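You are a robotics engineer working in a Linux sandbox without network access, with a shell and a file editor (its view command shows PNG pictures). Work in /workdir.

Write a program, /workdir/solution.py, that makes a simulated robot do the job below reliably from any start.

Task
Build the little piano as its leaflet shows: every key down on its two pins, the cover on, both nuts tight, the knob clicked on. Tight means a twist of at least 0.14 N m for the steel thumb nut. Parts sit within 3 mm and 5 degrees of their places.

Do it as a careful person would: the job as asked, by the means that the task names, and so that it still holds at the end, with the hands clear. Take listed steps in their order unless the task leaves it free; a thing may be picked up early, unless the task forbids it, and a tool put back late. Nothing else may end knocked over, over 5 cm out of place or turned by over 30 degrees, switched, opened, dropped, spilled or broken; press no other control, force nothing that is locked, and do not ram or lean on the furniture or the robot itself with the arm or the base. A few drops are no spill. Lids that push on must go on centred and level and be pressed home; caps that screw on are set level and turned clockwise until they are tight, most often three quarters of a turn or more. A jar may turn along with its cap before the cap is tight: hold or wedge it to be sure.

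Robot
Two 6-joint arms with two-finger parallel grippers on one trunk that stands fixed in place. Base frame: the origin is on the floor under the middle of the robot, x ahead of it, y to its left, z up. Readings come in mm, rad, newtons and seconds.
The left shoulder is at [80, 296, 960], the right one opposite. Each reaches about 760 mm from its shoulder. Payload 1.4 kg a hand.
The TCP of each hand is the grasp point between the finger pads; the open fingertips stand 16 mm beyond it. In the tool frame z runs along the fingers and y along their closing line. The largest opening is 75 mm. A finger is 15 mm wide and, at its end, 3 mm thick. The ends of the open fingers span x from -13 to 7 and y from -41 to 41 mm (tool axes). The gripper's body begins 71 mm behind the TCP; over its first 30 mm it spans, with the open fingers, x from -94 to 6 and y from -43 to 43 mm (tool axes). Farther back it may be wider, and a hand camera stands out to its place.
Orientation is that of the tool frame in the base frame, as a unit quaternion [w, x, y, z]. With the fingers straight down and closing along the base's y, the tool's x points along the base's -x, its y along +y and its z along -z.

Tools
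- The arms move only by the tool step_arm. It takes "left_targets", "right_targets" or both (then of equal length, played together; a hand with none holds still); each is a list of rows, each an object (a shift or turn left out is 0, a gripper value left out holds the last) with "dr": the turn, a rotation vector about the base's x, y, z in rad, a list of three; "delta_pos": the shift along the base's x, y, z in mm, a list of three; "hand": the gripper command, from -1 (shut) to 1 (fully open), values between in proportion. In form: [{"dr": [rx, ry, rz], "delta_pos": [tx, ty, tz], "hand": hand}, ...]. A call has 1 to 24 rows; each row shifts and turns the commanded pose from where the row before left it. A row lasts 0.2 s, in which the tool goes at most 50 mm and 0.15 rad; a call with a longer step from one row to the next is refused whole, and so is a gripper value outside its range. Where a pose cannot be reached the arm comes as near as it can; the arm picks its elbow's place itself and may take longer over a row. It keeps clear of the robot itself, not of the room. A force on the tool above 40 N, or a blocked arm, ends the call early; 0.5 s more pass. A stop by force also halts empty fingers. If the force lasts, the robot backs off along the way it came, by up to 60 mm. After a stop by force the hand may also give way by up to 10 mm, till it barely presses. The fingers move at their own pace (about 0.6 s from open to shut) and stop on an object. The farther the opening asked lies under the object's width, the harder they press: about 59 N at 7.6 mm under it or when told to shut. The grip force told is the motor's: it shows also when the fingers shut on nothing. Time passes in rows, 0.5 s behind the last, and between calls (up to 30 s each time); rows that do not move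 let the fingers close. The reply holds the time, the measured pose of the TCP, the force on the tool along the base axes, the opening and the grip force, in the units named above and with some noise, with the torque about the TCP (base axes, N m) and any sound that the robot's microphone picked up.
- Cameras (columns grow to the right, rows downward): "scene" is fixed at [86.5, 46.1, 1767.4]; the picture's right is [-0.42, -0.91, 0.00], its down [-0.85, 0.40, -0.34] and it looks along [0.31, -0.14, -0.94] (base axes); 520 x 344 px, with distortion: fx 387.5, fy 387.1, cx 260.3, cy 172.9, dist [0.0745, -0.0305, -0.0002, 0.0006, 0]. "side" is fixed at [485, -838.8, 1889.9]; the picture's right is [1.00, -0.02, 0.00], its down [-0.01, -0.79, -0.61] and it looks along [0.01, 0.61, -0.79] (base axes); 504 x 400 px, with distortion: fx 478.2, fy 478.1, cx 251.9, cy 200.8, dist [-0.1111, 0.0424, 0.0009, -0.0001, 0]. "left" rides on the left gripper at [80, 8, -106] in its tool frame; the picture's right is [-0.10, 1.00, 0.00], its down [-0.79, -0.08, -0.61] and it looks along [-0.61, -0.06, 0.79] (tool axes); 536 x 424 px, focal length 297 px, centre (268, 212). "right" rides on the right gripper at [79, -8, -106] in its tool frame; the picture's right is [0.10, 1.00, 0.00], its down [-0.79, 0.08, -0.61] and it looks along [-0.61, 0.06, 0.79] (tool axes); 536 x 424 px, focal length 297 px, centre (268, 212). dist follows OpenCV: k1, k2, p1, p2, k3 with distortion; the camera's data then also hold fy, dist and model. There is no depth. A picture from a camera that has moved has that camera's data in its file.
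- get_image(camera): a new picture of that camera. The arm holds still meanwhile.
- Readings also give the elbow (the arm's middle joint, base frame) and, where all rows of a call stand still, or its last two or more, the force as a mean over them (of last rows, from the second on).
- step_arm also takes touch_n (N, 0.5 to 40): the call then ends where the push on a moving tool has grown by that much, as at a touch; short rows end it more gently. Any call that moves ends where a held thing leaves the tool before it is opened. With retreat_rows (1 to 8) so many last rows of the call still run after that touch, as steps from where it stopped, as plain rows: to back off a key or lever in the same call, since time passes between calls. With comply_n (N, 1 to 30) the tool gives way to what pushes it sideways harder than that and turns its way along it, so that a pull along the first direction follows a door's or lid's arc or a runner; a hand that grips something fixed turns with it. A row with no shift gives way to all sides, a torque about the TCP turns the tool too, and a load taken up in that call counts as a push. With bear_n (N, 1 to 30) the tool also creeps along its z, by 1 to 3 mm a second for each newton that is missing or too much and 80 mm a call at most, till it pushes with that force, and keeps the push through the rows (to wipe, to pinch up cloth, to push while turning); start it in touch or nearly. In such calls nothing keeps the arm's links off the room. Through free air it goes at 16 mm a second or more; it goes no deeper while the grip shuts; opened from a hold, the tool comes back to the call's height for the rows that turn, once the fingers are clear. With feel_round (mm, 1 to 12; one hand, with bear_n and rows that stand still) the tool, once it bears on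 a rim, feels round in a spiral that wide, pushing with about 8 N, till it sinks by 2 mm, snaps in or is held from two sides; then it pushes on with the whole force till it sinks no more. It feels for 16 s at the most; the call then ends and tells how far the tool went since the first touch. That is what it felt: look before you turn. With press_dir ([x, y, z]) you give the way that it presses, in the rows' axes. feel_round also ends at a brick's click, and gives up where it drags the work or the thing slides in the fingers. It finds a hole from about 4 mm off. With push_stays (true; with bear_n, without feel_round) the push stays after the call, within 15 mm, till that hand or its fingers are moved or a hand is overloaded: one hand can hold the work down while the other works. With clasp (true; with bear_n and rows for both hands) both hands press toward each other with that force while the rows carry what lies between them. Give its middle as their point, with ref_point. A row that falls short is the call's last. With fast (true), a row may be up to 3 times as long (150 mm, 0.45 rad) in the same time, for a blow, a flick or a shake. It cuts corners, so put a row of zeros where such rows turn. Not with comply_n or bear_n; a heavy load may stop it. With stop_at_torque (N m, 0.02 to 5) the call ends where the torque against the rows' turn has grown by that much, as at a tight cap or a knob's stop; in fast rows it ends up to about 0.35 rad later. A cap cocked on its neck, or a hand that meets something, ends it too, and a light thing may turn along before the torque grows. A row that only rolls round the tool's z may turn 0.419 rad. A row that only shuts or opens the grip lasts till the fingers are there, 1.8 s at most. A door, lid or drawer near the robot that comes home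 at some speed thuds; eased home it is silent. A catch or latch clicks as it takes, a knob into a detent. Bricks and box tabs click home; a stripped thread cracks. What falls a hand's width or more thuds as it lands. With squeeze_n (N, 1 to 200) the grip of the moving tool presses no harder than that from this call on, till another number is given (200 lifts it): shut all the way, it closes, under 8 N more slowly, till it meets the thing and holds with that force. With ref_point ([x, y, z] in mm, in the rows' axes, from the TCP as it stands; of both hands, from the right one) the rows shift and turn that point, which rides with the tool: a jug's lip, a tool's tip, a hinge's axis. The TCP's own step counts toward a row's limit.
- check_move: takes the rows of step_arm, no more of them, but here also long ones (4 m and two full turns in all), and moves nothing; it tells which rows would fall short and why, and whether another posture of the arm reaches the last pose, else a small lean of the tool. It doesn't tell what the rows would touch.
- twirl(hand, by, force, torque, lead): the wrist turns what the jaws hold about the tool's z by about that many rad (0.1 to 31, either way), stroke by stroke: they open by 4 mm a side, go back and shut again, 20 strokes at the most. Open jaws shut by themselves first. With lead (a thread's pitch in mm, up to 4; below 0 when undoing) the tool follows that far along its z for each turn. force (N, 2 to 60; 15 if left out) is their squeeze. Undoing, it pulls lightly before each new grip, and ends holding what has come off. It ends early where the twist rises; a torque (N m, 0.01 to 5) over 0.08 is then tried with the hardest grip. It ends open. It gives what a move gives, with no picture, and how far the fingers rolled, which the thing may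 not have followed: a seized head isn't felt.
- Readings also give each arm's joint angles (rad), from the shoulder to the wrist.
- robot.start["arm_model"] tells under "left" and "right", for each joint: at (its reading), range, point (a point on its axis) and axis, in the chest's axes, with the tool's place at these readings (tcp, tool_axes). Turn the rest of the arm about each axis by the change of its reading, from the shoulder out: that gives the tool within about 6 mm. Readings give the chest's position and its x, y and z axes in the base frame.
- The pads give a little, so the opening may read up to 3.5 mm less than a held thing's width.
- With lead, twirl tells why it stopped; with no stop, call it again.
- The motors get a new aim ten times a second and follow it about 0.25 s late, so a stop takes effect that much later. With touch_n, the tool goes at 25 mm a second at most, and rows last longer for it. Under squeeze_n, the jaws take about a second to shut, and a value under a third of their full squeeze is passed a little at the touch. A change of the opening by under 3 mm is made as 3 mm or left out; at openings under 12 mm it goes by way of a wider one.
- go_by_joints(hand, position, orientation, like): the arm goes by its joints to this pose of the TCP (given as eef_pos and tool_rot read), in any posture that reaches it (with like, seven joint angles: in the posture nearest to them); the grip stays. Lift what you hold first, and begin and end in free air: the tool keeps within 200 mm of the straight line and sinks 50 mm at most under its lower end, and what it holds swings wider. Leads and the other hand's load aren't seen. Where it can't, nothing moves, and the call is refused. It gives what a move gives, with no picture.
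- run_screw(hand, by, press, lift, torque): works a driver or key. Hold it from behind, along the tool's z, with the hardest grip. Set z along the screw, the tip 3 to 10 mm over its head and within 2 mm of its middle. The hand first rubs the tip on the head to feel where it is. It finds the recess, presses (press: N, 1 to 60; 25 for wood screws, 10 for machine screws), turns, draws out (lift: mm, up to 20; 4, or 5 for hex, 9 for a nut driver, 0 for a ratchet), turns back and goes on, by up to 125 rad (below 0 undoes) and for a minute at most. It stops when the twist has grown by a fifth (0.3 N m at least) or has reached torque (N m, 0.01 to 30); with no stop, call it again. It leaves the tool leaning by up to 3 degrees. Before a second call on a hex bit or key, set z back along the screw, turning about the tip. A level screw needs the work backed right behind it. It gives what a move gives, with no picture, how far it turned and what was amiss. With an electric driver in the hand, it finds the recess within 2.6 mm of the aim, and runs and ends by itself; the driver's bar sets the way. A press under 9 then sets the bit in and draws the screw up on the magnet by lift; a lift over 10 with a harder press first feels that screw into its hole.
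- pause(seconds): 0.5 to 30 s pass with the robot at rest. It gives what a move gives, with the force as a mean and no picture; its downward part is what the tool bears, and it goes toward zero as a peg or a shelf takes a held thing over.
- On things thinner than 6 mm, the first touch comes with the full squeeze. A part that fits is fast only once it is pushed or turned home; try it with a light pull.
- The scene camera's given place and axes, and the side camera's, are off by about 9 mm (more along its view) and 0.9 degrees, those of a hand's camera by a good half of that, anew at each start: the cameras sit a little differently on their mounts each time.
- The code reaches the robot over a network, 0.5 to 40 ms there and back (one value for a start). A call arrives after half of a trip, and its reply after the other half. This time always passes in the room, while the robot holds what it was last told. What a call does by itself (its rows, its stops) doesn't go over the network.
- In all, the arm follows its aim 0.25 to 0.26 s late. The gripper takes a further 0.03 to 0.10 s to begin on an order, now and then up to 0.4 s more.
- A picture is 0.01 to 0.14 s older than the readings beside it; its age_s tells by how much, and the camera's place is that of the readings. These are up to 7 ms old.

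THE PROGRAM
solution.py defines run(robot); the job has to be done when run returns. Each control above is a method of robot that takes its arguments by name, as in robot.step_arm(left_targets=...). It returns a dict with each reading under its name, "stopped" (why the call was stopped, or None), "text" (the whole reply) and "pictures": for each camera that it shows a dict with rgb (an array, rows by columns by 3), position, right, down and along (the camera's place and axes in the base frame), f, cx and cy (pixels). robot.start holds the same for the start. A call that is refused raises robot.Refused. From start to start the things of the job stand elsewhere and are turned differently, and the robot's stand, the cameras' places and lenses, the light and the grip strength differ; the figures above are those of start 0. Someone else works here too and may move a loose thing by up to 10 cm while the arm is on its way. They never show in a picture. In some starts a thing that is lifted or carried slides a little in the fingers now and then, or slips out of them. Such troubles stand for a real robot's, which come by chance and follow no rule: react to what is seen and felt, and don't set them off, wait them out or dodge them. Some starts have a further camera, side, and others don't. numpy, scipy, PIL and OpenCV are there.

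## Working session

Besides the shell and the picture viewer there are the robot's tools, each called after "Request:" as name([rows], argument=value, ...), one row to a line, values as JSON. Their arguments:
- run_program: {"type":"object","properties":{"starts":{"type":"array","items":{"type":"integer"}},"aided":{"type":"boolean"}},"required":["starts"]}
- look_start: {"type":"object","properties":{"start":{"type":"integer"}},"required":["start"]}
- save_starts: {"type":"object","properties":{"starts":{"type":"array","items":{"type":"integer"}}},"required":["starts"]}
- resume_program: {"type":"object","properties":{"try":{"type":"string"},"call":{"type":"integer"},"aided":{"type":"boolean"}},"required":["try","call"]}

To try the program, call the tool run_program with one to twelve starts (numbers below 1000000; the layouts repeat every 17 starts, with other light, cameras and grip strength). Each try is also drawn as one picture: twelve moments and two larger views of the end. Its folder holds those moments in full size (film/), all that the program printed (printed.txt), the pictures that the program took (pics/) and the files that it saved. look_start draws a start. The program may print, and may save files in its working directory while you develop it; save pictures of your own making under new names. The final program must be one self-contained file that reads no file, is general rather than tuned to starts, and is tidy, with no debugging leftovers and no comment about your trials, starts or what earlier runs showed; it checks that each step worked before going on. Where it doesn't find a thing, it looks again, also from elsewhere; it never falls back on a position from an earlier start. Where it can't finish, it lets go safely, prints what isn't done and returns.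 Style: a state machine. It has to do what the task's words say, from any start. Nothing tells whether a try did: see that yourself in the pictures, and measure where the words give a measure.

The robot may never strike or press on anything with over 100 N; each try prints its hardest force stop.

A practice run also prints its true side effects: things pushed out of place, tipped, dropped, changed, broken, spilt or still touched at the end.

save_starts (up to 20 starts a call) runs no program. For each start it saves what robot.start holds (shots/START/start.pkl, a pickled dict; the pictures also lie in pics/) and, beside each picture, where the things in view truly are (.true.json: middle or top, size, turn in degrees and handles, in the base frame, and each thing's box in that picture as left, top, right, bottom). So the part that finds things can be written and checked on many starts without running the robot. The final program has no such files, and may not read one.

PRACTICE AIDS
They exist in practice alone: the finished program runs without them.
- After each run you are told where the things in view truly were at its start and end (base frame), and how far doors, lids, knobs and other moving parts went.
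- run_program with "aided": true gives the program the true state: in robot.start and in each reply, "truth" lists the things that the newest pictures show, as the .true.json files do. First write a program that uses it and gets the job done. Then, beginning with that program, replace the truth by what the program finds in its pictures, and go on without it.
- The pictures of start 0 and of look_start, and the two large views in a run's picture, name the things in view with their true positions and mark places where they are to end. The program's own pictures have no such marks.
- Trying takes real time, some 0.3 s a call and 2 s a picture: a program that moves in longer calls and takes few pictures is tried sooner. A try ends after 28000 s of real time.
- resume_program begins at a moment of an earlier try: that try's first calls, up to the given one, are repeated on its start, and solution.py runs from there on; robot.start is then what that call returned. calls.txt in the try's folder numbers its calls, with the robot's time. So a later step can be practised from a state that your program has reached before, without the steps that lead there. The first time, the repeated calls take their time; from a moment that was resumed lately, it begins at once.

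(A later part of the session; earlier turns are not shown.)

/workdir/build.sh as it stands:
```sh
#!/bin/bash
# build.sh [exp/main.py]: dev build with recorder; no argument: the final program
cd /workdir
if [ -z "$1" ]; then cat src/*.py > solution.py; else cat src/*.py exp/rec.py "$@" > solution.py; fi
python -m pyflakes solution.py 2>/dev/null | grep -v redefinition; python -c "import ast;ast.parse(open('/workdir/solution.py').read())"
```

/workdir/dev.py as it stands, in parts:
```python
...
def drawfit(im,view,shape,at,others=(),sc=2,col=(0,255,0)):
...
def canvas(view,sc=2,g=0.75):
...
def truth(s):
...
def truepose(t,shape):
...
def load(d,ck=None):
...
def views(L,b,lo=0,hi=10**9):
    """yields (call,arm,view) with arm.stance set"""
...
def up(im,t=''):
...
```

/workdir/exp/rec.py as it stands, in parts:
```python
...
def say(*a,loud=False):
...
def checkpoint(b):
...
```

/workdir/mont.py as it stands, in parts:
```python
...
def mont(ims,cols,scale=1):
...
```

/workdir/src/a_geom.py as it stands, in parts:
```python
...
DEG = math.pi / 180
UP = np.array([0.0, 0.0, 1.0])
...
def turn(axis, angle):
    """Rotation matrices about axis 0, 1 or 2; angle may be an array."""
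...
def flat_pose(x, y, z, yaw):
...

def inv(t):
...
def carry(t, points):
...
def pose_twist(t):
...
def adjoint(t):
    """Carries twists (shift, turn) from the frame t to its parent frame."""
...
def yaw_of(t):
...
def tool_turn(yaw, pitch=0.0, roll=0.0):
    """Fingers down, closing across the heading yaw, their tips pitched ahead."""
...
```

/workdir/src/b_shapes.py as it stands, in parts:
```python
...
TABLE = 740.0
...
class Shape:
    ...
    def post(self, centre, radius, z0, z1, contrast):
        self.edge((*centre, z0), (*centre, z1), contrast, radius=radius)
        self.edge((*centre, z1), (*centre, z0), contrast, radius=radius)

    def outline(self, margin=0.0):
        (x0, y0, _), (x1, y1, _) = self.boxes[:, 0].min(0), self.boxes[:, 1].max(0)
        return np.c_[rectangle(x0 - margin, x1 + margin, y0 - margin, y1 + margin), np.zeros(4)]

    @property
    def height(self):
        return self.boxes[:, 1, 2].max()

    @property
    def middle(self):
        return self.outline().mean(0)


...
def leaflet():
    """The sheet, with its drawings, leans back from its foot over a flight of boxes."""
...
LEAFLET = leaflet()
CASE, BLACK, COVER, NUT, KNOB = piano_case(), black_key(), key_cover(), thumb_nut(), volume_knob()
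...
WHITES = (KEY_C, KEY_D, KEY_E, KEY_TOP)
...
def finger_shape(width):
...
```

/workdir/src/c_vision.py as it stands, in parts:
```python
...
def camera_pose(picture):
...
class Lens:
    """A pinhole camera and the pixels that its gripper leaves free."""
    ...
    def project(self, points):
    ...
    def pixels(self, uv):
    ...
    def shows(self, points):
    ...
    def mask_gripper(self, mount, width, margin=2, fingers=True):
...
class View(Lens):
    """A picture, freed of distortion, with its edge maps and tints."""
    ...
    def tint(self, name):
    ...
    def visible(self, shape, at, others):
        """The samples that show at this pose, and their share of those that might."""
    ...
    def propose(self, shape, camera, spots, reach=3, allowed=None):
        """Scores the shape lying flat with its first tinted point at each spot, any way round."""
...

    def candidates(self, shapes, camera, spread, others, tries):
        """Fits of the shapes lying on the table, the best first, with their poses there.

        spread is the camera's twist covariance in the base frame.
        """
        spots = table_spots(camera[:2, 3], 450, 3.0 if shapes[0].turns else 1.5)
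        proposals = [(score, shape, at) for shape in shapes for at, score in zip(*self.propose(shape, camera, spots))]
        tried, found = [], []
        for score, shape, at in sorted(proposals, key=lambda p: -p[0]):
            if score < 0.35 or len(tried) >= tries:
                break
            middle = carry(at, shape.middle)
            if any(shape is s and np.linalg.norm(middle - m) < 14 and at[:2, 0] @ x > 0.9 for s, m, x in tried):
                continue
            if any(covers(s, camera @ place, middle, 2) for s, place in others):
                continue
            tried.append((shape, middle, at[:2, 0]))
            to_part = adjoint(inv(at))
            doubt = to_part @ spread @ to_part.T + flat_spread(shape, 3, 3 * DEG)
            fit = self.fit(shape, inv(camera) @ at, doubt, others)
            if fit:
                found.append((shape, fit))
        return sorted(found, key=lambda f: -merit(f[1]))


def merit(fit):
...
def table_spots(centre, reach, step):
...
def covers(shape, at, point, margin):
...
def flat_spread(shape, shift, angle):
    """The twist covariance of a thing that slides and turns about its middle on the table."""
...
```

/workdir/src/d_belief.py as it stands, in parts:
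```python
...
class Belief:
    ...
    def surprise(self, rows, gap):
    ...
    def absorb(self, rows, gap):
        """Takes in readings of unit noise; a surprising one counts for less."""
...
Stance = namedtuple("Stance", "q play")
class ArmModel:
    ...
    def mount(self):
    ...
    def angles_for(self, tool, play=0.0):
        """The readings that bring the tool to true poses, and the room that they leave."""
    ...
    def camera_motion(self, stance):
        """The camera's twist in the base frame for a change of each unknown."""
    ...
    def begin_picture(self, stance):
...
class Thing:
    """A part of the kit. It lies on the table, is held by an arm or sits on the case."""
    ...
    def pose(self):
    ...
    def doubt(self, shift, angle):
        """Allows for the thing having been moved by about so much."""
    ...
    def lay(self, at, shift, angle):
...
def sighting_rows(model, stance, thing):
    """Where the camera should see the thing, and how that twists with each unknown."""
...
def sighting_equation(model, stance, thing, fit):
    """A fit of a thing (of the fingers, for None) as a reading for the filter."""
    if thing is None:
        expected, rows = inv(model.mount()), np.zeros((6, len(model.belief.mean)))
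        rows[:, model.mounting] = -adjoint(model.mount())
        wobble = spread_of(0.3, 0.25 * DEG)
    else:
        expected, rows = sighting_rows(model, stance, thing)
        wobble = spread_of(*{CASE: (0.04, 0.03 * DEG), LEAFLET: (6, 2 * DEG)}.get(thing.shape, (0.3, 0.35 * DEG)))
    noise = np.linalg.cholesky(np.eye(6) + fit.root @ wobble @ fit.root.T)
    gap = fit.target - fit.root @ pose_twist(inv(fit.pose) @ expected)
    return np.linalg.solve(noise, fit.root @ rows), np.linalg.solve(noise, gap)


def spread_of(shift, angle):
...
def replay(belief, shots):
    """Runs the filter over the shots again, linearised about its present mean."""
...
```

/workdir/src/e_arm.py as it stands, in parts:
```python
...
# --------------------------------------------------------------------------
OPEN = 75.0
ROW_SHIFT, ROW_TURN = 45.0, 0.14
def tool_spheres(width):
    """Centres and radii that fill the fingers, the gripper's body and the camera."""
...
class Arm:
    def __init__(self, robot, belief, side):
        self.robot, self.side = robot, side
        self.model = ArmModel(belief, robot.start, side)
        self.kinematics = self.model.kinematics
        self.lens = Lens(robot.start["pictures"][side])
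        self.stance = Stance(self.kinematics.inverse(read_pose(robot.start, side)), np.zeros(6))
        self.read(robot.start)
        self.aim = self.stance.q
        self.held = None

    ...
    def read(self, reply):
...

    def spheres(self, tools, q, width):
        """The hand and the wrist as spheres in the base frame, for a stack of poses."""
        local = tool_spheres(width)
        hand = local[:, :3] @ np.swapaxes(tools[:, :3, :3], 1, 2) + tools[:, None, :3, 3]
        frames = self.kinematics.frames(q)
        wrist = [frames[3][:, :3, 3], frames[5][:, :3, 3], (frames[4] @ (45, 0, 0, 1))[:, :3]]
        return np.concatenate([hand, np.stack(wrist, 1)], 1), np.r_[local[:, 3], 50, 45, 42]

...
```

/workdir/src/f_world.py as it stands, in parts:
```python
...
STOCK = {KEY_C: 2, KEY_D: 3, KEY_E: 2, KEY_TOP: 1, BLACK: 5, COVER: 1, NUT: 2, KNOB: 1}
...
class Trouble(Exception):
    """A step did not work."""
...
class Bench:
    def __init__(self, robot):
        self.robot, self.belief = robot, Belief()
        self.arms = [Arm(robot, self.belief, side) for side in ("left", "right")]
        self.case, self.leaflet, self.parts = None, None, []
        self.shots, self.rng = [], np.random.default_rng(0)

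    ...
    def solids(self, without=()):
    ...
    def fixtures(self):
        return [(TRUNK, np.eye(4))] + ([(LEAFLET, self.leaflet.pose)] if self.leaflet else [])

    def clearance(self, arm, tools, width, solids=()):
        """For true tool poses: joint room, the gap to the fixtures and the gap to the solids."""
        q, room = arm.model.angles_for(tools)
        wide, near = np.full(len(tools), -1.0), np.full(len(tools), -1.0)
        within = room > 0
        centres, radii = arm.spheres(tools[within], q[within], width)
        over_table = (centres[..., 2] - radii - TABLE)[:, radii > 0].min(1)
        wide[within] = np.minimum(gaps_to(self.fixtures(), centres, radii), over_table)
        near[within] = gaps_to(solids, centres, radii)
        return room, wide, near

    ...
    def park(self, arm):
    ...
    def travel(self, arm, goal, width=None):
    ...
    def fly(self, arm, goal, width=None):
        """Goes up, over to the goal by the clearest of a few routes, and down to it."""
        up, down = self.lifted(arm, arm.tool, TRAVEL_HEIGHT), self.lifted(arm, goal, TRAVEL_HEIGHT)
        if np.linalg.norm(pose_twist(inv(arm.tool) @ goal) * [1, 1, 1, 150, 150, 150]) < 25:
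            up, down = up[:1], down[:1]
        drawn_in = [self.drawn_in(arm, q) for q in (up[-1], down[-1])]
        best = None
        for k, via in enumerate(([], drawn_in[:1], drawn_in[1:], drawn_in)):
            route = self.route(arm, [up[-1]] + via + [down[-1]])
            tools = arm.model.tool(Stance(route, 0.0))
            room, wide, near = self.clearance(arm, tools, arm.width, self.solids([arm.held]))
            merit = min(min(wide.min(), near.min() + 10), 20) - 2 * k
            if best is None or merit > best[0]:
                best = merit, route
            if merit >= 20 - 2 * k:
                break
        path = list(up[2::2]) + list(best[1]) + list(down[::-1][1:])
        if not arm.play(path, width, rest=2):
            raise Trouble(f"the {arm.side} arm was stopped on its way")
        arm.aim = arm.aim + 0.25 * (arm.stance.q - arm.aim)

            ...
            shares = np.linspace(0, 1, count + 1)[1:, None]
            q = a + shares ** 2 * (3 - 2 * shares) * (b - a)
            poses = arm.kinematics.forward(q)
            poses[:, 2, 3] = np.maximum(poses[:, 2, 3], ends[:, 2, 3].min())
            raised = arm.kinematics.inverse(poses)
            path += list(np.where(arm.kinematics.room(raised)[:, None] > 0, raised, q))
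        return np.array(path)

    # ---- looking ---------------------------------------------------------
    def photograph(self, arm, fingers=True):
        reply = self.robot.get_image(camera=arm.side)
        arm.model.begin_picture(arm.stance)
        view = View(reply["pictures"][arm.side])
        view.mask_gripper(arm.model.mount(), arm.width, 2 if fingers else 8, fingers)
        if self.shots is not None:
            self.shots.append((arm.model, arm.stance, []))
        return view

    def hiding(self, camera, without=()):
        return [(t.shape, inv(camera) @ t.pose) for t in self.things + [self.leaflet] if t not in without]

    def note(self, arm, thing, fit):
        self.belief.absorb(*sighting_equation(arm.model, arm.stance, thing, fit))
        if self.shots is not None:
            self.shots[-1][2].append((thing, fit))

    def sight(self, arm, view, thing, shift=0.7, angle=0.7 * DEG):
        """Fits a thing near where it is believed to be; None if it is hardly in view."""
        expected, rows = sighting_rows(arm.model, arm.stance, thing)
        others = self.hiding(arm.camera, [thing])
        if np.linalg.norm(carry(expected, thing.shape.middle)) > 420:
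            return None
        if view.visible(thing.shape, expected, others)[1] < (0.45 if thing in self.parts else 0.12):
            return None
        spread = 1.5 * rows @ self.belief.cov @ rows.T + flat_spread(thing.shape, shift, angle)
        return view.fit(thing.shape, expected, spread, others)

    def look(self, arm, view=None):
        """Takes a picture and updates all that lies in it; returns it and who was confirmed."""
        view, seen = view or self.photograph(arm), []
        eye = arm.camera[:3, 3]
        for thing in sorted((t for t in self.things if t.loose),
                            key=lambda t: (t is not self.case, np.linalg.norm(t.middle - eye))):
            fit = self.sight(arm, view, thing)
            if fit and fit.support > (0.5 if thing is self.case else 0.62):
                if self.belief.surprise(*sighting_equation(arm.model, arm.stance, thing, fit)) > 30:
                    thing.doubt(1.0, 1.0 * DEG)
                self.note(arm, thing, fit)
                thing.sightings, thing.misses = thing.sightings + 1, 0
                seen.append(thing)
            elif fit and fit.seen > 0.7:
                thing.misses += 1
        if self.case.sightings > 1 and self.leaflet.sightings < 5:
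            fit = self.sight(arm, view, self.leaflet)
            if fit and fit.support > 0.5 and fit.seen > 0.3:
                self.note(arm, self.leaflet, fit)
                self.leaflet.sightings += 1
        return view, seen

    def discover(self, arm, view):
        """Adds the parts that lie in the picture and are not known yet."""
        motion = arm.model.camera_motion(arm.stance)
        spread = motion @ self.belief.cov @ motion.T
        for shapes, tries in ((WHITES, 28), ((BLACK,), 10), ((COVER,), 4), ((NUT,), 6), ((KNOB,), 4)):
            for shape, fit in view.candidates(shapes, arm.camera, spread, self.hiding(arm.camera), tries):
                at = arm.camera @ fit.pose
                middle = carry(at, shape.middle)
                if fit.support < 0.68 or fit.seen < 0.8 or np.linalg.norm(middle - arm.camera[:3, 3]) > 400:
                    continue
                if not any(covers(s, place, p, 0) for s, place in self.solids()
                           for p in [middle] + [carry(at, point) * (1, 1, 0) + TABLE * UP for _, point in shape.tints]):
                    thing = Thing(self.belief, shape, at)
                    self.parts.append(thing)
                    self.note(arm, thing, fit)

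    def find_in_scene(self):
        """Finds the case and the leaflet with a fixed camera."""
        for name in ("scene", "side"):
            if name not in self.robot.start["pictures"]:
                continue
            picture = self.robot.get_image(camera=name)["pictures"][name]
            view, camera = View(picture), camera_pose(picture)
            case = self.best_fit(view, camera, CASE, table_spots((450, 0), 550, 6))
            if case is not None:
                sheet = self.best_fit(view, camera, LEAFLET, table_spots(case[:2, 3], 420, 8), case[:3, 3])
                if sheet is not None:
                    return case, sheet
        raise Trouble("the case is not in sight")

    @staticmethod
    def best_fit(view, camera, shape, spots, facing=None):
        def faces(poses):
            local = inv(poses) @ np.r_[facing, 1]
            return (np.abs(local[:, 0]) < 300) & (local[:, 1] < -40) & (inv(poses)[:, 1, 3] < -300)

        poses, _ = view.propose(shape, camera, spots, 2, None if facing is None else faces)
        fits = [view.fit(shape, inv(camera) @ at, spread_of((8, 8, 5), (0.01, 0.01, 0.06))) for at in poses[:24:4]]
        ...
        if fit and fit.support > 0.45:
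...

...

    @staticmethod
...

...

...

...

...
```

```bash
cd /workdir; python - <<'E'
p='src/f_world.py';s=open(p).read()
a=s.index("    # ---- looking ---")
head=s[:a]
head=head.replace("""        self.case, self.leaflet, self.parts = None, None, []
        self.shots, self.rng = [], np.random.default_rng(0)""","""        self.case, self.leaflet, self.parts, self.hints = None, None, [], []
        self.scene, self.scene_error = None, np.eye(4)
        self.shots, self.rng = [], np.random.default_rng(0)""")
head=head.replace("([(LEAFLET, self.leaflet.pose)] if self.leaflet else [])","([] if self.leaflet is None else [(LEAFLET, self.scene_error @ self.leaflet)])")
head=head.replace("""    def clearance(self, arm, tools, width, solids=()):
        \"\"\"For true""","""    def clearance(self, arm, tools, width, solids=(), load=()):
        \"\"\"For true""").replace("arm.spheres(tools[within], q[within], width)","arm.spheres(tools[within], q[within], width, load)")
head=head.replace("self.clearance(arm, tools, arm.width, self.solids([arm.held]))","self.clearance(arm, tools, arm.width, self.solids([arm.held]), arm.load())")
s=head+'''    # ---- looking ---------------------------------------------------------
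    def photograph(self, arm, fingers=True):
        view = View(self.robot.get_image(camera=arm.side)["pictures"][arm.side])
        view.mask_gripper(arm.model.mount(), arm.width, 2 if fingers else 8, fingers)
        arm.model.begin_picture(arm.stance)
        if self.shots is not None:
            self.shots.append((arm.model, arm.stance, []))
        return view

    def hiding(self, camera, without=()):
        return [(shape, inv(camera) @ at) for shape, at in self.solids(without) + self.fixtures()[1:]]

    def note(self, arm, thing, fit):
        self.belief.absorb(*sighting_equation(arm.model, arm.stance, thing, fit))
        if self.shots is not None:
            self.shots[-1][2].append((thing, fit))

    def sight(self, arm, view, thing, shift=0.7, angle=0.7 * DEG):
        """Fits a thing near where it is believed to be; None if it is hardly in view."""
        expected, rows = sighting_rows(arm.model, arm.stance, thing)
        others = self.hiding(arm.camera, [thing])
        if np.linalg.norm(carry(expected, thing.shape.middle)) > 420:
            return None
        if view.visible(thing.shape, expected, others)[1] < (0.12 if thing is self.case else 0.45):
            return None
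        spread = 1.5 * rows @ self.belief.cov @ rows.T + flat_spread(thing.shape, shift, angle)
        return view.fit(thing.shape, expected, spread, others)

    def look(self, arm, view=None):
        """Takes a picture and updates all that lies in it; returns it and who was confirmed."""
        view, seen = view or self.photograph(arm), []
        eye = arm.camera[:3, 3]
        for thing in sorted((t for t in self.things if t.loose),
                            key=lambda t: (t is not self.case, np.linalg.norm(t.middle - eye))):
            fit, enough = self.sight(arm, view, thing), 0.55 if thing is self.case else 0.62
            if fit and fit.support < enough + 0.06:
                wider = self.sight(arm, view, thing, 4, 4 * DEG)
                fit = wider if wider and wider.support > fit.support + 0.1 else fit
            if fit and fit.support > enough:
                if thing.shape in WHITES and thing.sightings < 3 and fit.seen > 0.8:
                    fit = self.identify(arm, view, thing, fit)
                if self.belief.surprise(*sighting_equation(arm.model, arm.stance, thing, fit)) > 30:
                    gap = pose_twist(inv(thing.pose) @ arm.camera @ fit.pose)
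                    thing.doubt(np.linalg.norm(gap[:2]), abs(gap[5]))
                self.note(arm, thing, fit)
                thing.sightings, thing.misses = thing.sightings + 1, 0
                seen.append(thing)
            elif fit and fit.seen > 0.7:
                thing.misses += 1
        return view, seen

    def identify(self, arm, view, key, fit):
        """Tries the other kinds of white key, also end for end, and keeps what fits best."""
        half_turn = pose(2 * key.shape.middle, turn(2, math.pi))
        others, best = self.hiding(arm.camera, [key]), (merit(fit) + 0.03, key.shape, fit)
        for shape, at in itertools.product(WHITES, (fit.pose, fit.pose @ half_turn)):
            rival = view.fit(shape, at, flat_spread(shape, 1, 0.5 * DEG) + spread_of(0.3, 0.002), others)
            if rival and merit(rival) > best[0]:
                best = merit(rival), shape, rival
        if best[2] is not fit:
            key.shape, key.sightings = best[1], 0
            key.lay(arm.camera @ best[2].pose, 10, 10 * DEG)
        return best[2]

    def discover(self, arm, view):
        """Adds the unknown parts that lie in the picture; those seen in part become hints."""
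        self.parts = [t for t in self.parts if not t.loose or t.misses < 2]
        motion = arm.model.camera_motion(arm.stance)
        spread = motion @ self.belief.cov @ motion.T
        for shapes, tries in ((WHITES, 28), ((BLACK,), 10), ((COVER,), 4), ((NUT,), 6), ((KNOB,), 4)):
            if not set(shapes) & set(self.missing()):
                continue
            for shape, fit in view.candidates(shapes, arm.camera, spread, self.hiding(arm.camera), tries):
                at = arm.camera @ fit.pose
                points = carry(at, [shape.middle] + [(x, y, 0) for _, (x, y, _) in shape.tints])
                taken = any(covers(s, place, p, 0) for s, place in self.solids() + self.fixtures() for p in points)
                if taken or fit.seen < 0.3 or fit.support < 0.6:
                    continue
                near = np.linalg.norm(points[0] - arm.camera[:3, 3]) < 400
                if fit.support > 0.68 and fit.seen > 0.8 and fit.holes > 0.25 and near:
                    self.parts.append(Thing(self.belief, shape, at))
                    self.note(arm, self.parts[-1], fit)
                elif fit.support > 0.66 or shape is COVER:
                    self.hints.append((shape, at))

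    def missing(self):
        known = [t.shape for t in self.parts if t.sightings or not t.loose]
        return [shape for shape, count in STOCK.items() if known.count(shape) < count]

    def find_case(self):
        """Finds the case, and the first time also the leaflet, with a fixed camera."""
        for arm in self.arms:
            self.park(arm)
        for name in ("scene", "side"):
            if name not in self.robot.start["pictures"]:
                continue
            picture = self.robot.get_image(camera=name)["pictures"][name]
            view, camera = View(picture), camera_pose(picture)
            seated = [t for t in self.parts if t.carrier]
            case = view.locate(CASE, camera, table_spots((450, 0), 550, 6), [(t.shape, t.seat) for t in seated])
            if case is not None and self.leaflet is None:
                self.leaflet = view.locate(LEAFLET, camera, table_spots(case[:2, 3], 420, 8), (), case[:3, 3])
                self.scene = view.tint("wood"), Lens(picture), camera
            if case is not None and self.leaflet is not None:
                self.case = Thing(self.belief, CASE, self.scene_error @ case, (15, 15, 0.03))
                for thing in seated:
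                    thing.carrier = self.case
                return case
        raise Trouble("the case and its leaflet are not in sight")

    def on_table(self, points):
        """Which points the fixed camera does not show as the wood of the floor or of other furniture."""
        wood, lens, camera = self.scene
        local = carry(inv(self.scene_error @ camera), points)
        return ~(wood[lens.pixels(lens.project(local))] & lens.shows(local))

    def viewpoints(self, arm, around, heights, count=4000):
        """Clear, reachable poses at random around a point."""
        spots = np.c_[around[:2] + self.rng.uniform(-300, 300, (count, 2)), TABLE + self.rng.uniform(*heights, count)]
        heading = np.arctan2(*(spots - arm.kinematics.base)[:, 1::-1].T)
        yaw, pitch, roll = self.rng.uniform((-1.7, -0.6, -0.4), (1.7, 0.7, 0.4), (count, 3)).T
        tools = pose(spots, tool_turn(heading + yaw, pitch, roll))
        ahead = carry(inv(self.fixtures()[1][1]), spots)[:, 1] < -30
        tools = tools[(arm.model.angles_for(tools)[1] > 0.15) & (np.abs(heading) < 1.35) & ahead][:700]
        return tools[self.clearance(arm, tools, OPEN)[1] > 39]

    @staticmethod
    def in_view(arm, tools, points, width):
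        """For each tool pose, how finely (px per mm) the camera shows each point; 0 if not."""
        lens, cameras = Lens(arm.robot.start["pictures"][arm.side]), tools @ arm.model.mount()
        lens.mask_gripper(arm.model.mount(), width, 12)
        local = (points - cameras[:, None, :3, 3]) @ cameras[:, :3, :3]
        distance = np.linalg.norm(local, axis=-1)
        steepness = (cameras[:, None, 2, 3] - points[:, 2]) / distance
        return lens.shows(local) * steepness * lens.focal / distance

    def calibrate(self, arm):
        """Learns the arm's true build from views of the case and of its own fingers."""
        model, belief, good = arm.model, self.belief, 0
        for _ in range(14):
            marks = carry(self.case.pose, [(x, y, 15) for x in np.linspace(-122, 108, 5) for y in (-6, 35, 80, 128)])
            width = OPEN if good < 4 else SHUT
            tools = self.viewpoints(arm, self.case.middle, (140, 220) if good < 2 else (100, 200))
            detail = np.minimum(self.in_view(arm, tools, marks, width), 0.9 if good < 2 else 1.5).mean(1)
            if len(tools) == 0 or detail.max() < 0.15:
                break
            order = np.argsort(-detail)[:8 if good < 2 else 70]
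            self.travel(arm, max(tools[order[detail[order] > 0.5 * detail.max()]], key=lambda t: self.news(arm, t)), width)
            view = self.photograph(arm, fingers=False)
            to_tool = adjoint(model.mount())
            spread = belief.cov[np.ix_(model.mounting, model.mounting)] + spread_of(1, 0.005)
            fit = view.fit(finger_shape(arm.width), inv(model.mount()), to_tool @ spread @ to_tool.T)
            if width == OPEN and fit and fit.support > 0.6:
                self.note(arm, None, fit)
            view.mask_gripper(model.mount(), arm.width)
            good += self.case in self.look(arm, view)[1]
            replay(belief, self.shots)
            if good == 7:
                break
            if self.case.misses >= 2:
                self.find_case()
        return good >= 4

    def news(self, arm, tool):
        """How uncertain the camera's place is at a pose, and so how much a picture there tells."""
        _, rows = sighting_rows(arm.model, Stance(arm.model.angles_for(tool)[0], np.zeros(6)), self.case)
        return np.linalg.slogdet(rows @ self.belief.cov @ rows.T + spread_of(0.3, 0.003))[1]

    def survey(self, centre, reach=330.0, views=30):
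        """Looks over the table, around the centre first, till no part is missing."""
        cells = table_spots(self.case.middle[:2], 560, 35)
        cells = np.c_[cells, np.full(len(cells), TABLE)]
        ahead = carry(inv(self.fixtures()[1][1]), cells)[:, 1]
        cells = cells[(cells[:, 0] > 140) & (ahead < 90) & (ahead > -560)]
        cells = cells[[not covers(CASE, self.case.pose, cell, 0) for cell in cells]]
        weight = np.exp(-(np.linalg.norm(cells - centre, axis=1) / reach) ** 2) + 0.02
        weight *= np.where(self.on_table(cells), 1, 0.05)
        patches = cells[:, None] + [(0, 0, 0), (25, 25, 0), (25, -25, 0), (-25, 25, 0), (-25, -25, 0)]
        arm, hinted = None, [np.zeros(3)]
        for _ in range(views):
            missing = self.missing()
            if not missing:
                break
            hints = [(t.shape, t.pose) for t in self.parts if t.loose and not t.sightings] + self.hints
            for shape, at in hints:
                points = carry(at, np.vstack([shape.middle, shape.outline(12)]))
                if np.linalg.norm(hinted - points[0], axis=1).min() > 25:
                    hinted.append(points[0])
                    patches, weight = np.concatenate([patches, points[None]]), np.r_[weight, 12 if shape in missing else 2]
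            self.hints, options = [], []
            for one in self.arms:
                around = patches[self.rng.choice(len(weight), p=weight ** 2 / (weight ** 2).sum()), 0]
                tools = self.viewpoints(one, around, (80, 210))
                detail = self.in_view(one, tools, patches.reshape(-1, 3), SHUT).reshape(len(tools), len(patches), 5)
                gains = np.clip(2.5 * (detail.mean(2) - 0.5), 0, 1) * (detail > 0).all(2)
                options += [(gain @ weight * (1.3 if one is arm else 1), one, tool, gain) for tool, gain in zip(tools, gains)]
            if options:
                _, arm, tool, gain = max(options, key=lambda option: option[0])
                self.travel(arm, tool, SHUT)
                self.discover(arm, self.look(arm)[0])
                weight *= 1 - 0.85 * gain
        return not self.missing()
'''
open(p,'w').write(s)
p='src/c_vision.py';s=open(p).read()
s=s.replace('''    def candidates(self''','''    def locate(self, shape, camera, spots, load=(), facing=None):
        """The pose of one large thing that bears a load of parts, or that faces a point; or None."""
        def faces(poses):
            local = inv(poses) @ np.r_[facing, 1]
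            return (np.abs(local[:, 0]) < 300) & (local[:, 1] < -40) & (inv(poses)[:, 1, 3] < -300)

        poses, _ = self.propose(shape, camera, spots, 2, None if facing is None else faces)
        spread = spread_of((8, 8, 5), (0.01, 0.01, 0.06))
        fits = [self.fit(shape, at, spread, [(part, at @ seat) for part, seat in load])
                for at in inv(camera) @ poses[:48:4]]
        fit = max((f for f in fits if f), key=lambda f: f.support * min(f.seen + 0.3, 1), default=None)
        if fit and fit.support > 0.45:
            at = camera @ fit.pose
            return flat_pose(*at[:2, 3], TABLE, yaw_of(at))
        return None

    def candidates(self''')
open(p,'w').write(s)
p='src/d_belief.py';s=open(p).read()
s=s.replace("spread_of(*{CASE: (0.04, 0.03 * DEG), LEAFLET: (6, 2 * DEG)}.get(thing.shape, (0.3, 0.35 * DEG)))","spread_of(0.04, 0.03 * DEG) if thing.shape is CASE else spread_of(0.3, 0.35 * DEG)")
open(p,'w').write(s)
p='src/e_arm.py';s=open(p).read()
s=s.replace("OPEN = 75.0","OPEN, SHUT = 75.0, 4.0")
s=s.replace('''        self.lens = Lens(robot.start["pictures"][side])\n''','')
s=s.replace('''    def spheres(self, tools, q, width):
        """The hand and the wrist as spheres in the base frame, for a stack of poses."""
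        local = tool_spheres(width)
''','''    def load(self):
        return carry(self.held.grip, self.held.shape.rim()) if self.held else ()

    def spheres(self, tools, q, width, load=()):
        """The hand, points of its load and the wrist as spheres in the base frame, for a stack of poses."""
        local = np.vstack([tool_spheres(width), np.c_[np.reshape(load, (-1, 3)), np.zeros(len(load))]])
''')
open(p,'w').write(s)
p='src/b_shapes.py';s=open(p).read()
s=s.replace('''    @property
    def height''','''    def rim(self, step=8.0):
        """Points all round its outline, a little over its underside."""
        corners = self.outline() + 3 * UP
        return np.vstack([np.linspace(a, b, math.ceil(np.linalg.norm(b - a) / step), endpoint=False)
                          for a, b in zip(corners, np.roll(corners, -1, 0))])

    @property
    def height''')
open(p,'w').write(s)
E
cat > exp/survey.py <<'E'
def prepare(robot):
    b=Bench(robot);case=b.find_case();first=b.case
    say('case',case[:2,3],yaw_of(case)/DEG,'leaflet',b.leaflet[:2,3],yaw_of(b.leaflet)/DEG)
    for a in b.arms:
        ok=b.calibrate(a);say('calibrated',ok,a.side,b.belief.mean[a.model.offset]/DEG)
        b.scene_error=first.pose@inv(case)
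    b.shots=None;ok=b.survey(b.case.middle)
    say('survey',ok,[s.name for s in b.missing()],len(b.parts),loud=True)
    for t in b.things: say(t.shape.name,t.middle[:2],yaw_of(t.pose)/DEG,t.sightings,t.misses)
    return b
def main(robot):
    b=prepare(robot);checkpoint(b)
E
./build.sh exp/survey.py
```

```text
(no output)
```

Request:
run_program(starts=[0,1,5,16])

```text
start 0: the program ran to its end; ended at 490 s after 148 calls; force stops 0; side effects: none; picture: runs/014_start0/film.png
truly, at the start (base frame, mm): red piano case middle [548.0, 106.0, 766.0], turned -46.0 degrees; white piano key middle [655.0, -247.0, 746.0], turned -32.0 degrees; white piano key middle [362.0, 8.0, 746.0], turned -46.0 degrees; white piano key middle [450.0, -24.0, 746.0], turned -43.0 degrees; white piano key middle [273.0, 53.0, 746.0], turned -48.0 degrees; white piano key middle [632.0, -36.0, 746.0], turned 126.0 degrees; white piano key middle [766.0, -120.0, 746.0], turned -74.0 degrees; white piano key middle [322.0, 30.0, 746.0], turned -52.0 degrees; white piano key middle [388.0, -32.0, 746.0], turned -45.0 degrees; black piano key middle [469.0, 240.0, 750.0], turned -44.0 degrees; black piano key middle [239.0, 271.0, 750.0], turned -55.0 degrees; black piano key middle [197.0, 113.0, 750.0], turned 42.0 degrees; black piano key middle [333.0, 317.0, 750.0], turned 157.0 degrees; black piano key middle [498.0, -52.0, 750.0], turned -75.0 degrees; grey key cover middle [621.0, -140.0, 747.0], turned 48.0 degrees; steel thumb nut middle [521.0, -104.0, 747.0], turned -130.0 degrees
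truly, at the end (base frame, mm): red piano case middle [548.0, 106.0, 766.0], turned -46.0 degrees; white piano key middle [655.0, -247.0, 746.0], turned -32.0 degrees; white piano key middle [362.0, 8.0, 746.0], turned -46.0 degrees; white piano key middle [450.0, -24.0, 746.0], turned -43.0 degrees; white piano key middle [273.0, 53.0, 746.0], turned -48.0 degrees; white piano key middle [632.0, -36.0, 746.0], turned 126.0 degrees; white piano key middle [766.0, -120.0, 746.0], turned -74.0 degrees; white piano key middle [322.0, 30.0, 746.0], turned -52.0 degrees; white piano key middle [388.0, -32.0, 746.0], turned -45.0 degrees; black piano key middle [469.0, 240.0, 750.0], turned -44.0 degrees; black piano key middle [239.0, 271.0, 750.0], turned -55.0 degrees; black piano key middle [197.0, 113.0, 750.0], turned 42.0 degrees; black piano key middle [333.0, 317.0, 750.0], turned 157.0 degrees; black piano key middle [498.0, -52.0, 750.0], turned -75.0 degrees; grey key cover middle [621.0, -140.0, 747.0], turned 48.0 degrees; steel thumb nut middle [521.0, -104.0, 747.0], turned -130.0 degrees
[148 442s] survey False ['black key'] 16

start 1: the program ran to its end; ended at 507 s after 148 calls; force stops 0; side effects: none; picture: runs/014_start1/film.png
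truly, at the start (base frame, mm): red piano case middle [508.0, -53.0, 766.0], turned -89.0 degrees; white piano key middle [400.0, -234.0, 746.0], turned 98.0 degrees; white piano key middle [362.0, 50.0, 746.0], turned -91.0 degrees; white piano key middle [331.0, -349.0, 746.0], turned -136.0 degrees; white piano key middle [350.0, 142.0, 746.0], turned -93.0 degrees; white piano key middle [361.0, -101.0, 746.0], turned -89.0 degrees; white piano key middle [278.0, -218.0, 746.0], turned -165.0 degrees; white piano key middle [362.0, 100.0, 746.0], turned -88.0 degrees; white piano key middle [358.0, -9.0, 746.0], turned -82.0 degrees; black piano key middle [552.0, 212.0, 750.0], turned -170.0 degrees; black piano key middle [618.0, 152.0, 750.0], turned 175.0 degrees; black piano key middle [464.0, 224.0, 750.0], turned 12.0 degrees; black piano key middle [496.0, 313.0, 750.0], turned 93.0 degrees; black piano key middle [350.0, 213.0, 750.0], turned -25.0 degrees; grey key cover middle [575.0, -310.0, 747.0], turned -54.0 degrees; steel thumb nut middle [273.0, 79.0, 747.0], turned -95.0 degrees
truly, at the end (base frame, mm): red piano case middle [508.0, -53.0, 766.0], turned -89.0 degrees; white piano key middle [400.0, -234.0, 746.0], turned 98.0 degrees; white piano key middle [362.0, 50.0, 746.0], turned -91.0 degrees; white piano key middle [331.0, -349.0, 746.0], turned -136.0 degrees; white piano key middle [350.0, 142.0, 746.0], turned -93.0 degrees; white piano key middle [361.0, -101.0, 746.0], turned -89.0 degrees; white piano key middle [278.0, -218.0, 746.0], turned -165.0 degrees; white piano key middle [362.0, 100.0, 746.0], turned -88.0 degrees; white piano key middle [358.0, -9.0, 746.0], turned -82.0 degrees; black piano key middle [552.0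, 212.0, 750.0], turned -170.0 degrees; black piano key middle [618.0, 152.0, 750.0], turned 175.0 degrees; black piano key middle [464.0, 224.0, 750.0], turned 12.0 degrees; black piano key middle [496.0, 313.0, 750.0], turned 93.0 degrees; black piano key middle [350.0, 213.0, 750.0], turned -25.0 degrees; grey key cover middle [575.0, -310.0, 747.0], turned -54.0 degrees; steel thumb nut middle [273.0, 79.0, 747.0], turned -95.0 degrees
[148 430s] survey False ['black key'] 17

start 5: the program ran to its end; ended at 481 s after 146 calls; force stops 0; side effects: none; picture: runs/014_start5/film.png
truly, at the start (base frame, mm): red piano case middle [534.0, 134.0, 766.0], turned -55.0 degrees; white piano key middle [422.0, -64.0, 746.0], turned -47.0 degrees; white piano key middle [304.0, 94.0, 746.0], turned 136.0 degrees; white piano key middle [508.0, -136.0, 746.0], turned -60.0 degrees; white piano key middle [256.0, 115.0, 746.0], turned -43.0 degrees; white piano key middle [419.0, -6.0, 746.0], turned -41.0 degrees; white piano key middle [630.0, -152.0, 746.0], turned -75.0 degrees; white piano key middle [270.0, -28.0, 746.0], turned 43.0 degrees; white piano key middle [359.0, 32.0, 746.0], turned -59.0 degrees; black piano key middle [376.0, 356.0, 750.0], turned 28.0 degrees; black piano key middle [354.0, 307.0, 750.0], turned 49.0 degrees; black piano key middle [204.0, 210.0, 750.0], turned 120.0 degrees; black piano key middle [396.0, 258.0, 750.0], turned -47.0 degrees; black piano key middle [275.0, 210.0, 750.0], turned -30.0 degrees; grey key cover middle [725.0, 33.0, 747.0], turned 54.0 degrees; steel thumb nut middle [455.0, -98.0, 747.0], turned 32.0 degrees
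truly, at the end (base frame, mm): red piano case middle [534.0, 134.0, 766.0], turned -55.0 degrees; white piano key middle [422.0, -64.0, 746.0], turned -47.0 degrees; white piano key middle [304.0, 94.0, 746.0], turned 136.0 degrees; white piano key middle [508.0, -136.0, 746.0], turned -60.0 degrees; white piano key middle [256.0, 115.0, 746.0], turned -43.0 degrees; white piano key middle [419.0, -6.0, 746.0], turned -41.0 degrees; white piano key middle [630.0, -152.0, 746.0], turned -75.0 degrees; white piano key middle [270.0, -28.0, 746.0], turned 43.0 degrees; white piano key middle [359.0, 32.0, 746.0], turned -59.0 degrees; black piano key middle [376.0, 356.0, 750.0], turned 28.0 degrees; black piano key middle [354.0, 307.0, 750.0], turned 49.0 degrees; black piano key middle [204.0, 210.0, 750.0], turned 120.0 degrees; black piano key middle [396.0, 258.0, 750.0], turned -47.0 degrees; black piano key middle [275.0, 210.0, 750.0], turned -30.0 degrees; grey key cover middle [725.0, 33.0, 747.0], turned 54.0 degrees; steel thumb nut middle [455.0, -98.0, 747.0], turned 32.0 degrees
[146 452s] survey False ['black key'] 16

start 16: the program ran to its end; ended at 333 s after 104 calls; force stops 0; side effects: none; picture: runs/014_start16/film.png
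truly, at the start (base frame, mm): red piano case middle [480.0, -371.0, 766.0], turned -88.0 degrees; white piano key middle [373.0, -670.0, 746.0], turned 91.0 degrees; white piano key middle [279.0, -303.0, 746.0], turned -82.0 degrees; white piano key middle [215.0, -651.0, 746.0], turned 100.0 degrees; white piano key middle [274.0, -190.0, 746.0], turned -98.0 degrees; white piano key middle [250.0, -421.0, 746.0], turned -90.0 degrees; white piano key middle [250.0, -525.0, 746.0], turned -90.0 degrees; white piano key middle [289.0, -246.0, 746.0], turned 77.0 degrees; white piano key middle [319.0, -367.0, 746.0], turned -92.0 degrees; black piano key middle [519.0, -168.0, 750.0], turned -105.0 degrees; black piano key middle [442.0, -189.0, 750.0], turned 8.0 degrees; black piano key middle [551.0, -96.0, 750.0], turned 64.0 degrees; black piano key middle [257.0, -35.0, 750.0], turned -122.0 degrees; black piano key middle [272.0, -132.0, 750.0], turned -94.0 degrees; grey key cover middle [415.0, -600.0, 747.0], turned 0.0 degrees; steel thumb nut middle [235.0, -591.0, 747.0], turned 52.0 degrees
truly, at the end (base frame, mm): red piano case middle [480.0, -371.0, 766.0], turned -88.0 degrees; white piano key middle [373.0, -670.0, 746.0], turned 91.0 degrees; white piano key middle [279.0, -303.0, 746.0], turned -82.0 degrees; white piano key middle [215.0, -651.0, 746.0], turned 100.0 degrees; white piano key middle [274.0, -190.0, 746.0], turned -98.0 degrees; white piano key middle [250.0, -421.0, 746.0], turned -90.0 degrees; white piano key middle [250.0, -525.0, 746.0], turned -90.0 degrees; white piano key middle [289.0, -246.0, 746.0], turned 77.0 degrees; white piano key middle [319.0, -367.0, 746.0], turned -92.0 degrees; black piano key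 middle [519.0, -168.0, 750.0], turned -105.0 degrees; black piano key middle [442.0, -189.0, 750.0], turned 8.0 degrees; black piano key middle [551.0, -96.0, 750.0], turned 64.0 degrees; black piano key middle [257.0, -35.0, 750.0], turned -122.0 degrees; black piano key middle [272.0, -132.0, 750.0], turned -94.0 degrees; grey key cover middle [415.0, -600.0, 747.0], turned 0.0 degrees; steel thumb nut middle [235.0, -591.0, 747.0], turned 52.0 degrees
[104 299s] survey True [] 17
```

```bash
cd /workdir
cat > t2.py <<'E'
from dev import *
ims=[]
for s in (0,1,5):
    L,b=load(f'runs/014_start{s}');T=truth(s);tc=[t for t in T if 'case' in t['name']][0];E=b.case.pose@inv(truepose(tc,CASE))
    print(s,[(t.shape.name[:7],t.middle[:2].round(),t.sightings,t.misses) for t in b.parts if t.shape is BLACK or not t.sightings])
    for t in T:
        if 'black piano' not in t['name']: continue
        P=E@truepose(t,BLACK);m=carry(P,BLACK.middle)
        if min(np.linalg.norm(x.middle-m)+99*(x.sightings==0) for x in b.parts if x.shape is BLACK)<10: continue
        print('missing',m.round());n=0
        for i,a,v in views(L,b):
            C=a.camera
            if v.visible(BLACK,inv(C)@P,())[1]>.7 and np.linalg.norm(m-C[:3,3])<400:
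                f=v.fit(BLACK,inv(C)@P,flat_spread(BLACK,4,.03)+spread_of(1,.005));po,sc=v.propose(BLACK,C,table_spots(m[:2],50,3))
                print('  ',i,np.linalg.norm(m-C[:3,3]).round(),np.array([f.support,f.holes,f.seen]),sc[:1]);n+=1
                if n<4: im=canvas(v,3);u=(v.project(carry(f.pose,BLACK.middle))*3).astype(int);drawfit(im,v,BLACK,f.pose,(),3);ims.append(up(cv2.getRectSubPix(im,(360,300),(float(u[0]),float(u[1]))),f'{s} {i}'))
cv2.imwrite('v/a.png',mont(ims[:8],4))
E
python t2.py
```

```text
0 [('black k', array([493., -59.]), 5, 0), ('black k', array([240., 269.]), 5, 0), ('black k', array([336., 314.]), 3, 0), ('black k', array([470., 234.]), 6, 0)]
missing [196. 116. 740.]
   12 335.0 [0.54 0.8  0.89] [0.66]
   18 320.0 [0.64 0.77 1.  ] [0.72]
   71 332.0 [0.68 0.75 1.  ] [0.74]
   112 277.0 [0.66 0.84 1.  ] [0.65]
   131 308.0 [0.56 0.81 1.  ] [0.72]
   136 302.0 [0.73 0.87 1.  ] [0.68]
1 [('black k', array([548., 219.]), 9, 0), ('black k', array([460., 230.]), 8, 0), ('black k', array([346., 217.]), 6, 0), ('black k', array([615., 160.]), 7, 0), ('black k', array([491., 319.]), 0, 0)]
missing [488. 319. 740.]
   60 310.0 [0.8  0.95 0.75] [0.72]
   78 257.0 [0.65 0.95 1.  ] [0.76]
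   105 326.0 [0.63 0.91 1.  ] [0.82]
   128 312.0 [0.68 0.94 1.  ] [0.74]
   143 323.0 [0.85 0.95 1.  ] [0.84]
5 [('black k', array([274., 207.]), 8, 0), ('black k', array([353., 305.]), 8, 0), ('black k', array([396., 255.]), 6, 0), ('black k', array([376., 354.]), 4, 0)]
missing [204. 209. 740.]
   10 323.0 [0.63 0.89 1.  ] [0.7]
   65 329.0 [0.69 0.86 1.  ] [0.71]
   81 241.0 [0.68 0.86 1.  ] [0.66]
   97 271.0 [0.64 0.9  1.  ] [0.67]
   115 368.0 [0.66 0.91 1.  ] [0.71]
   144 301.0 [0.59 0.93 1.  ] [0.67]
```

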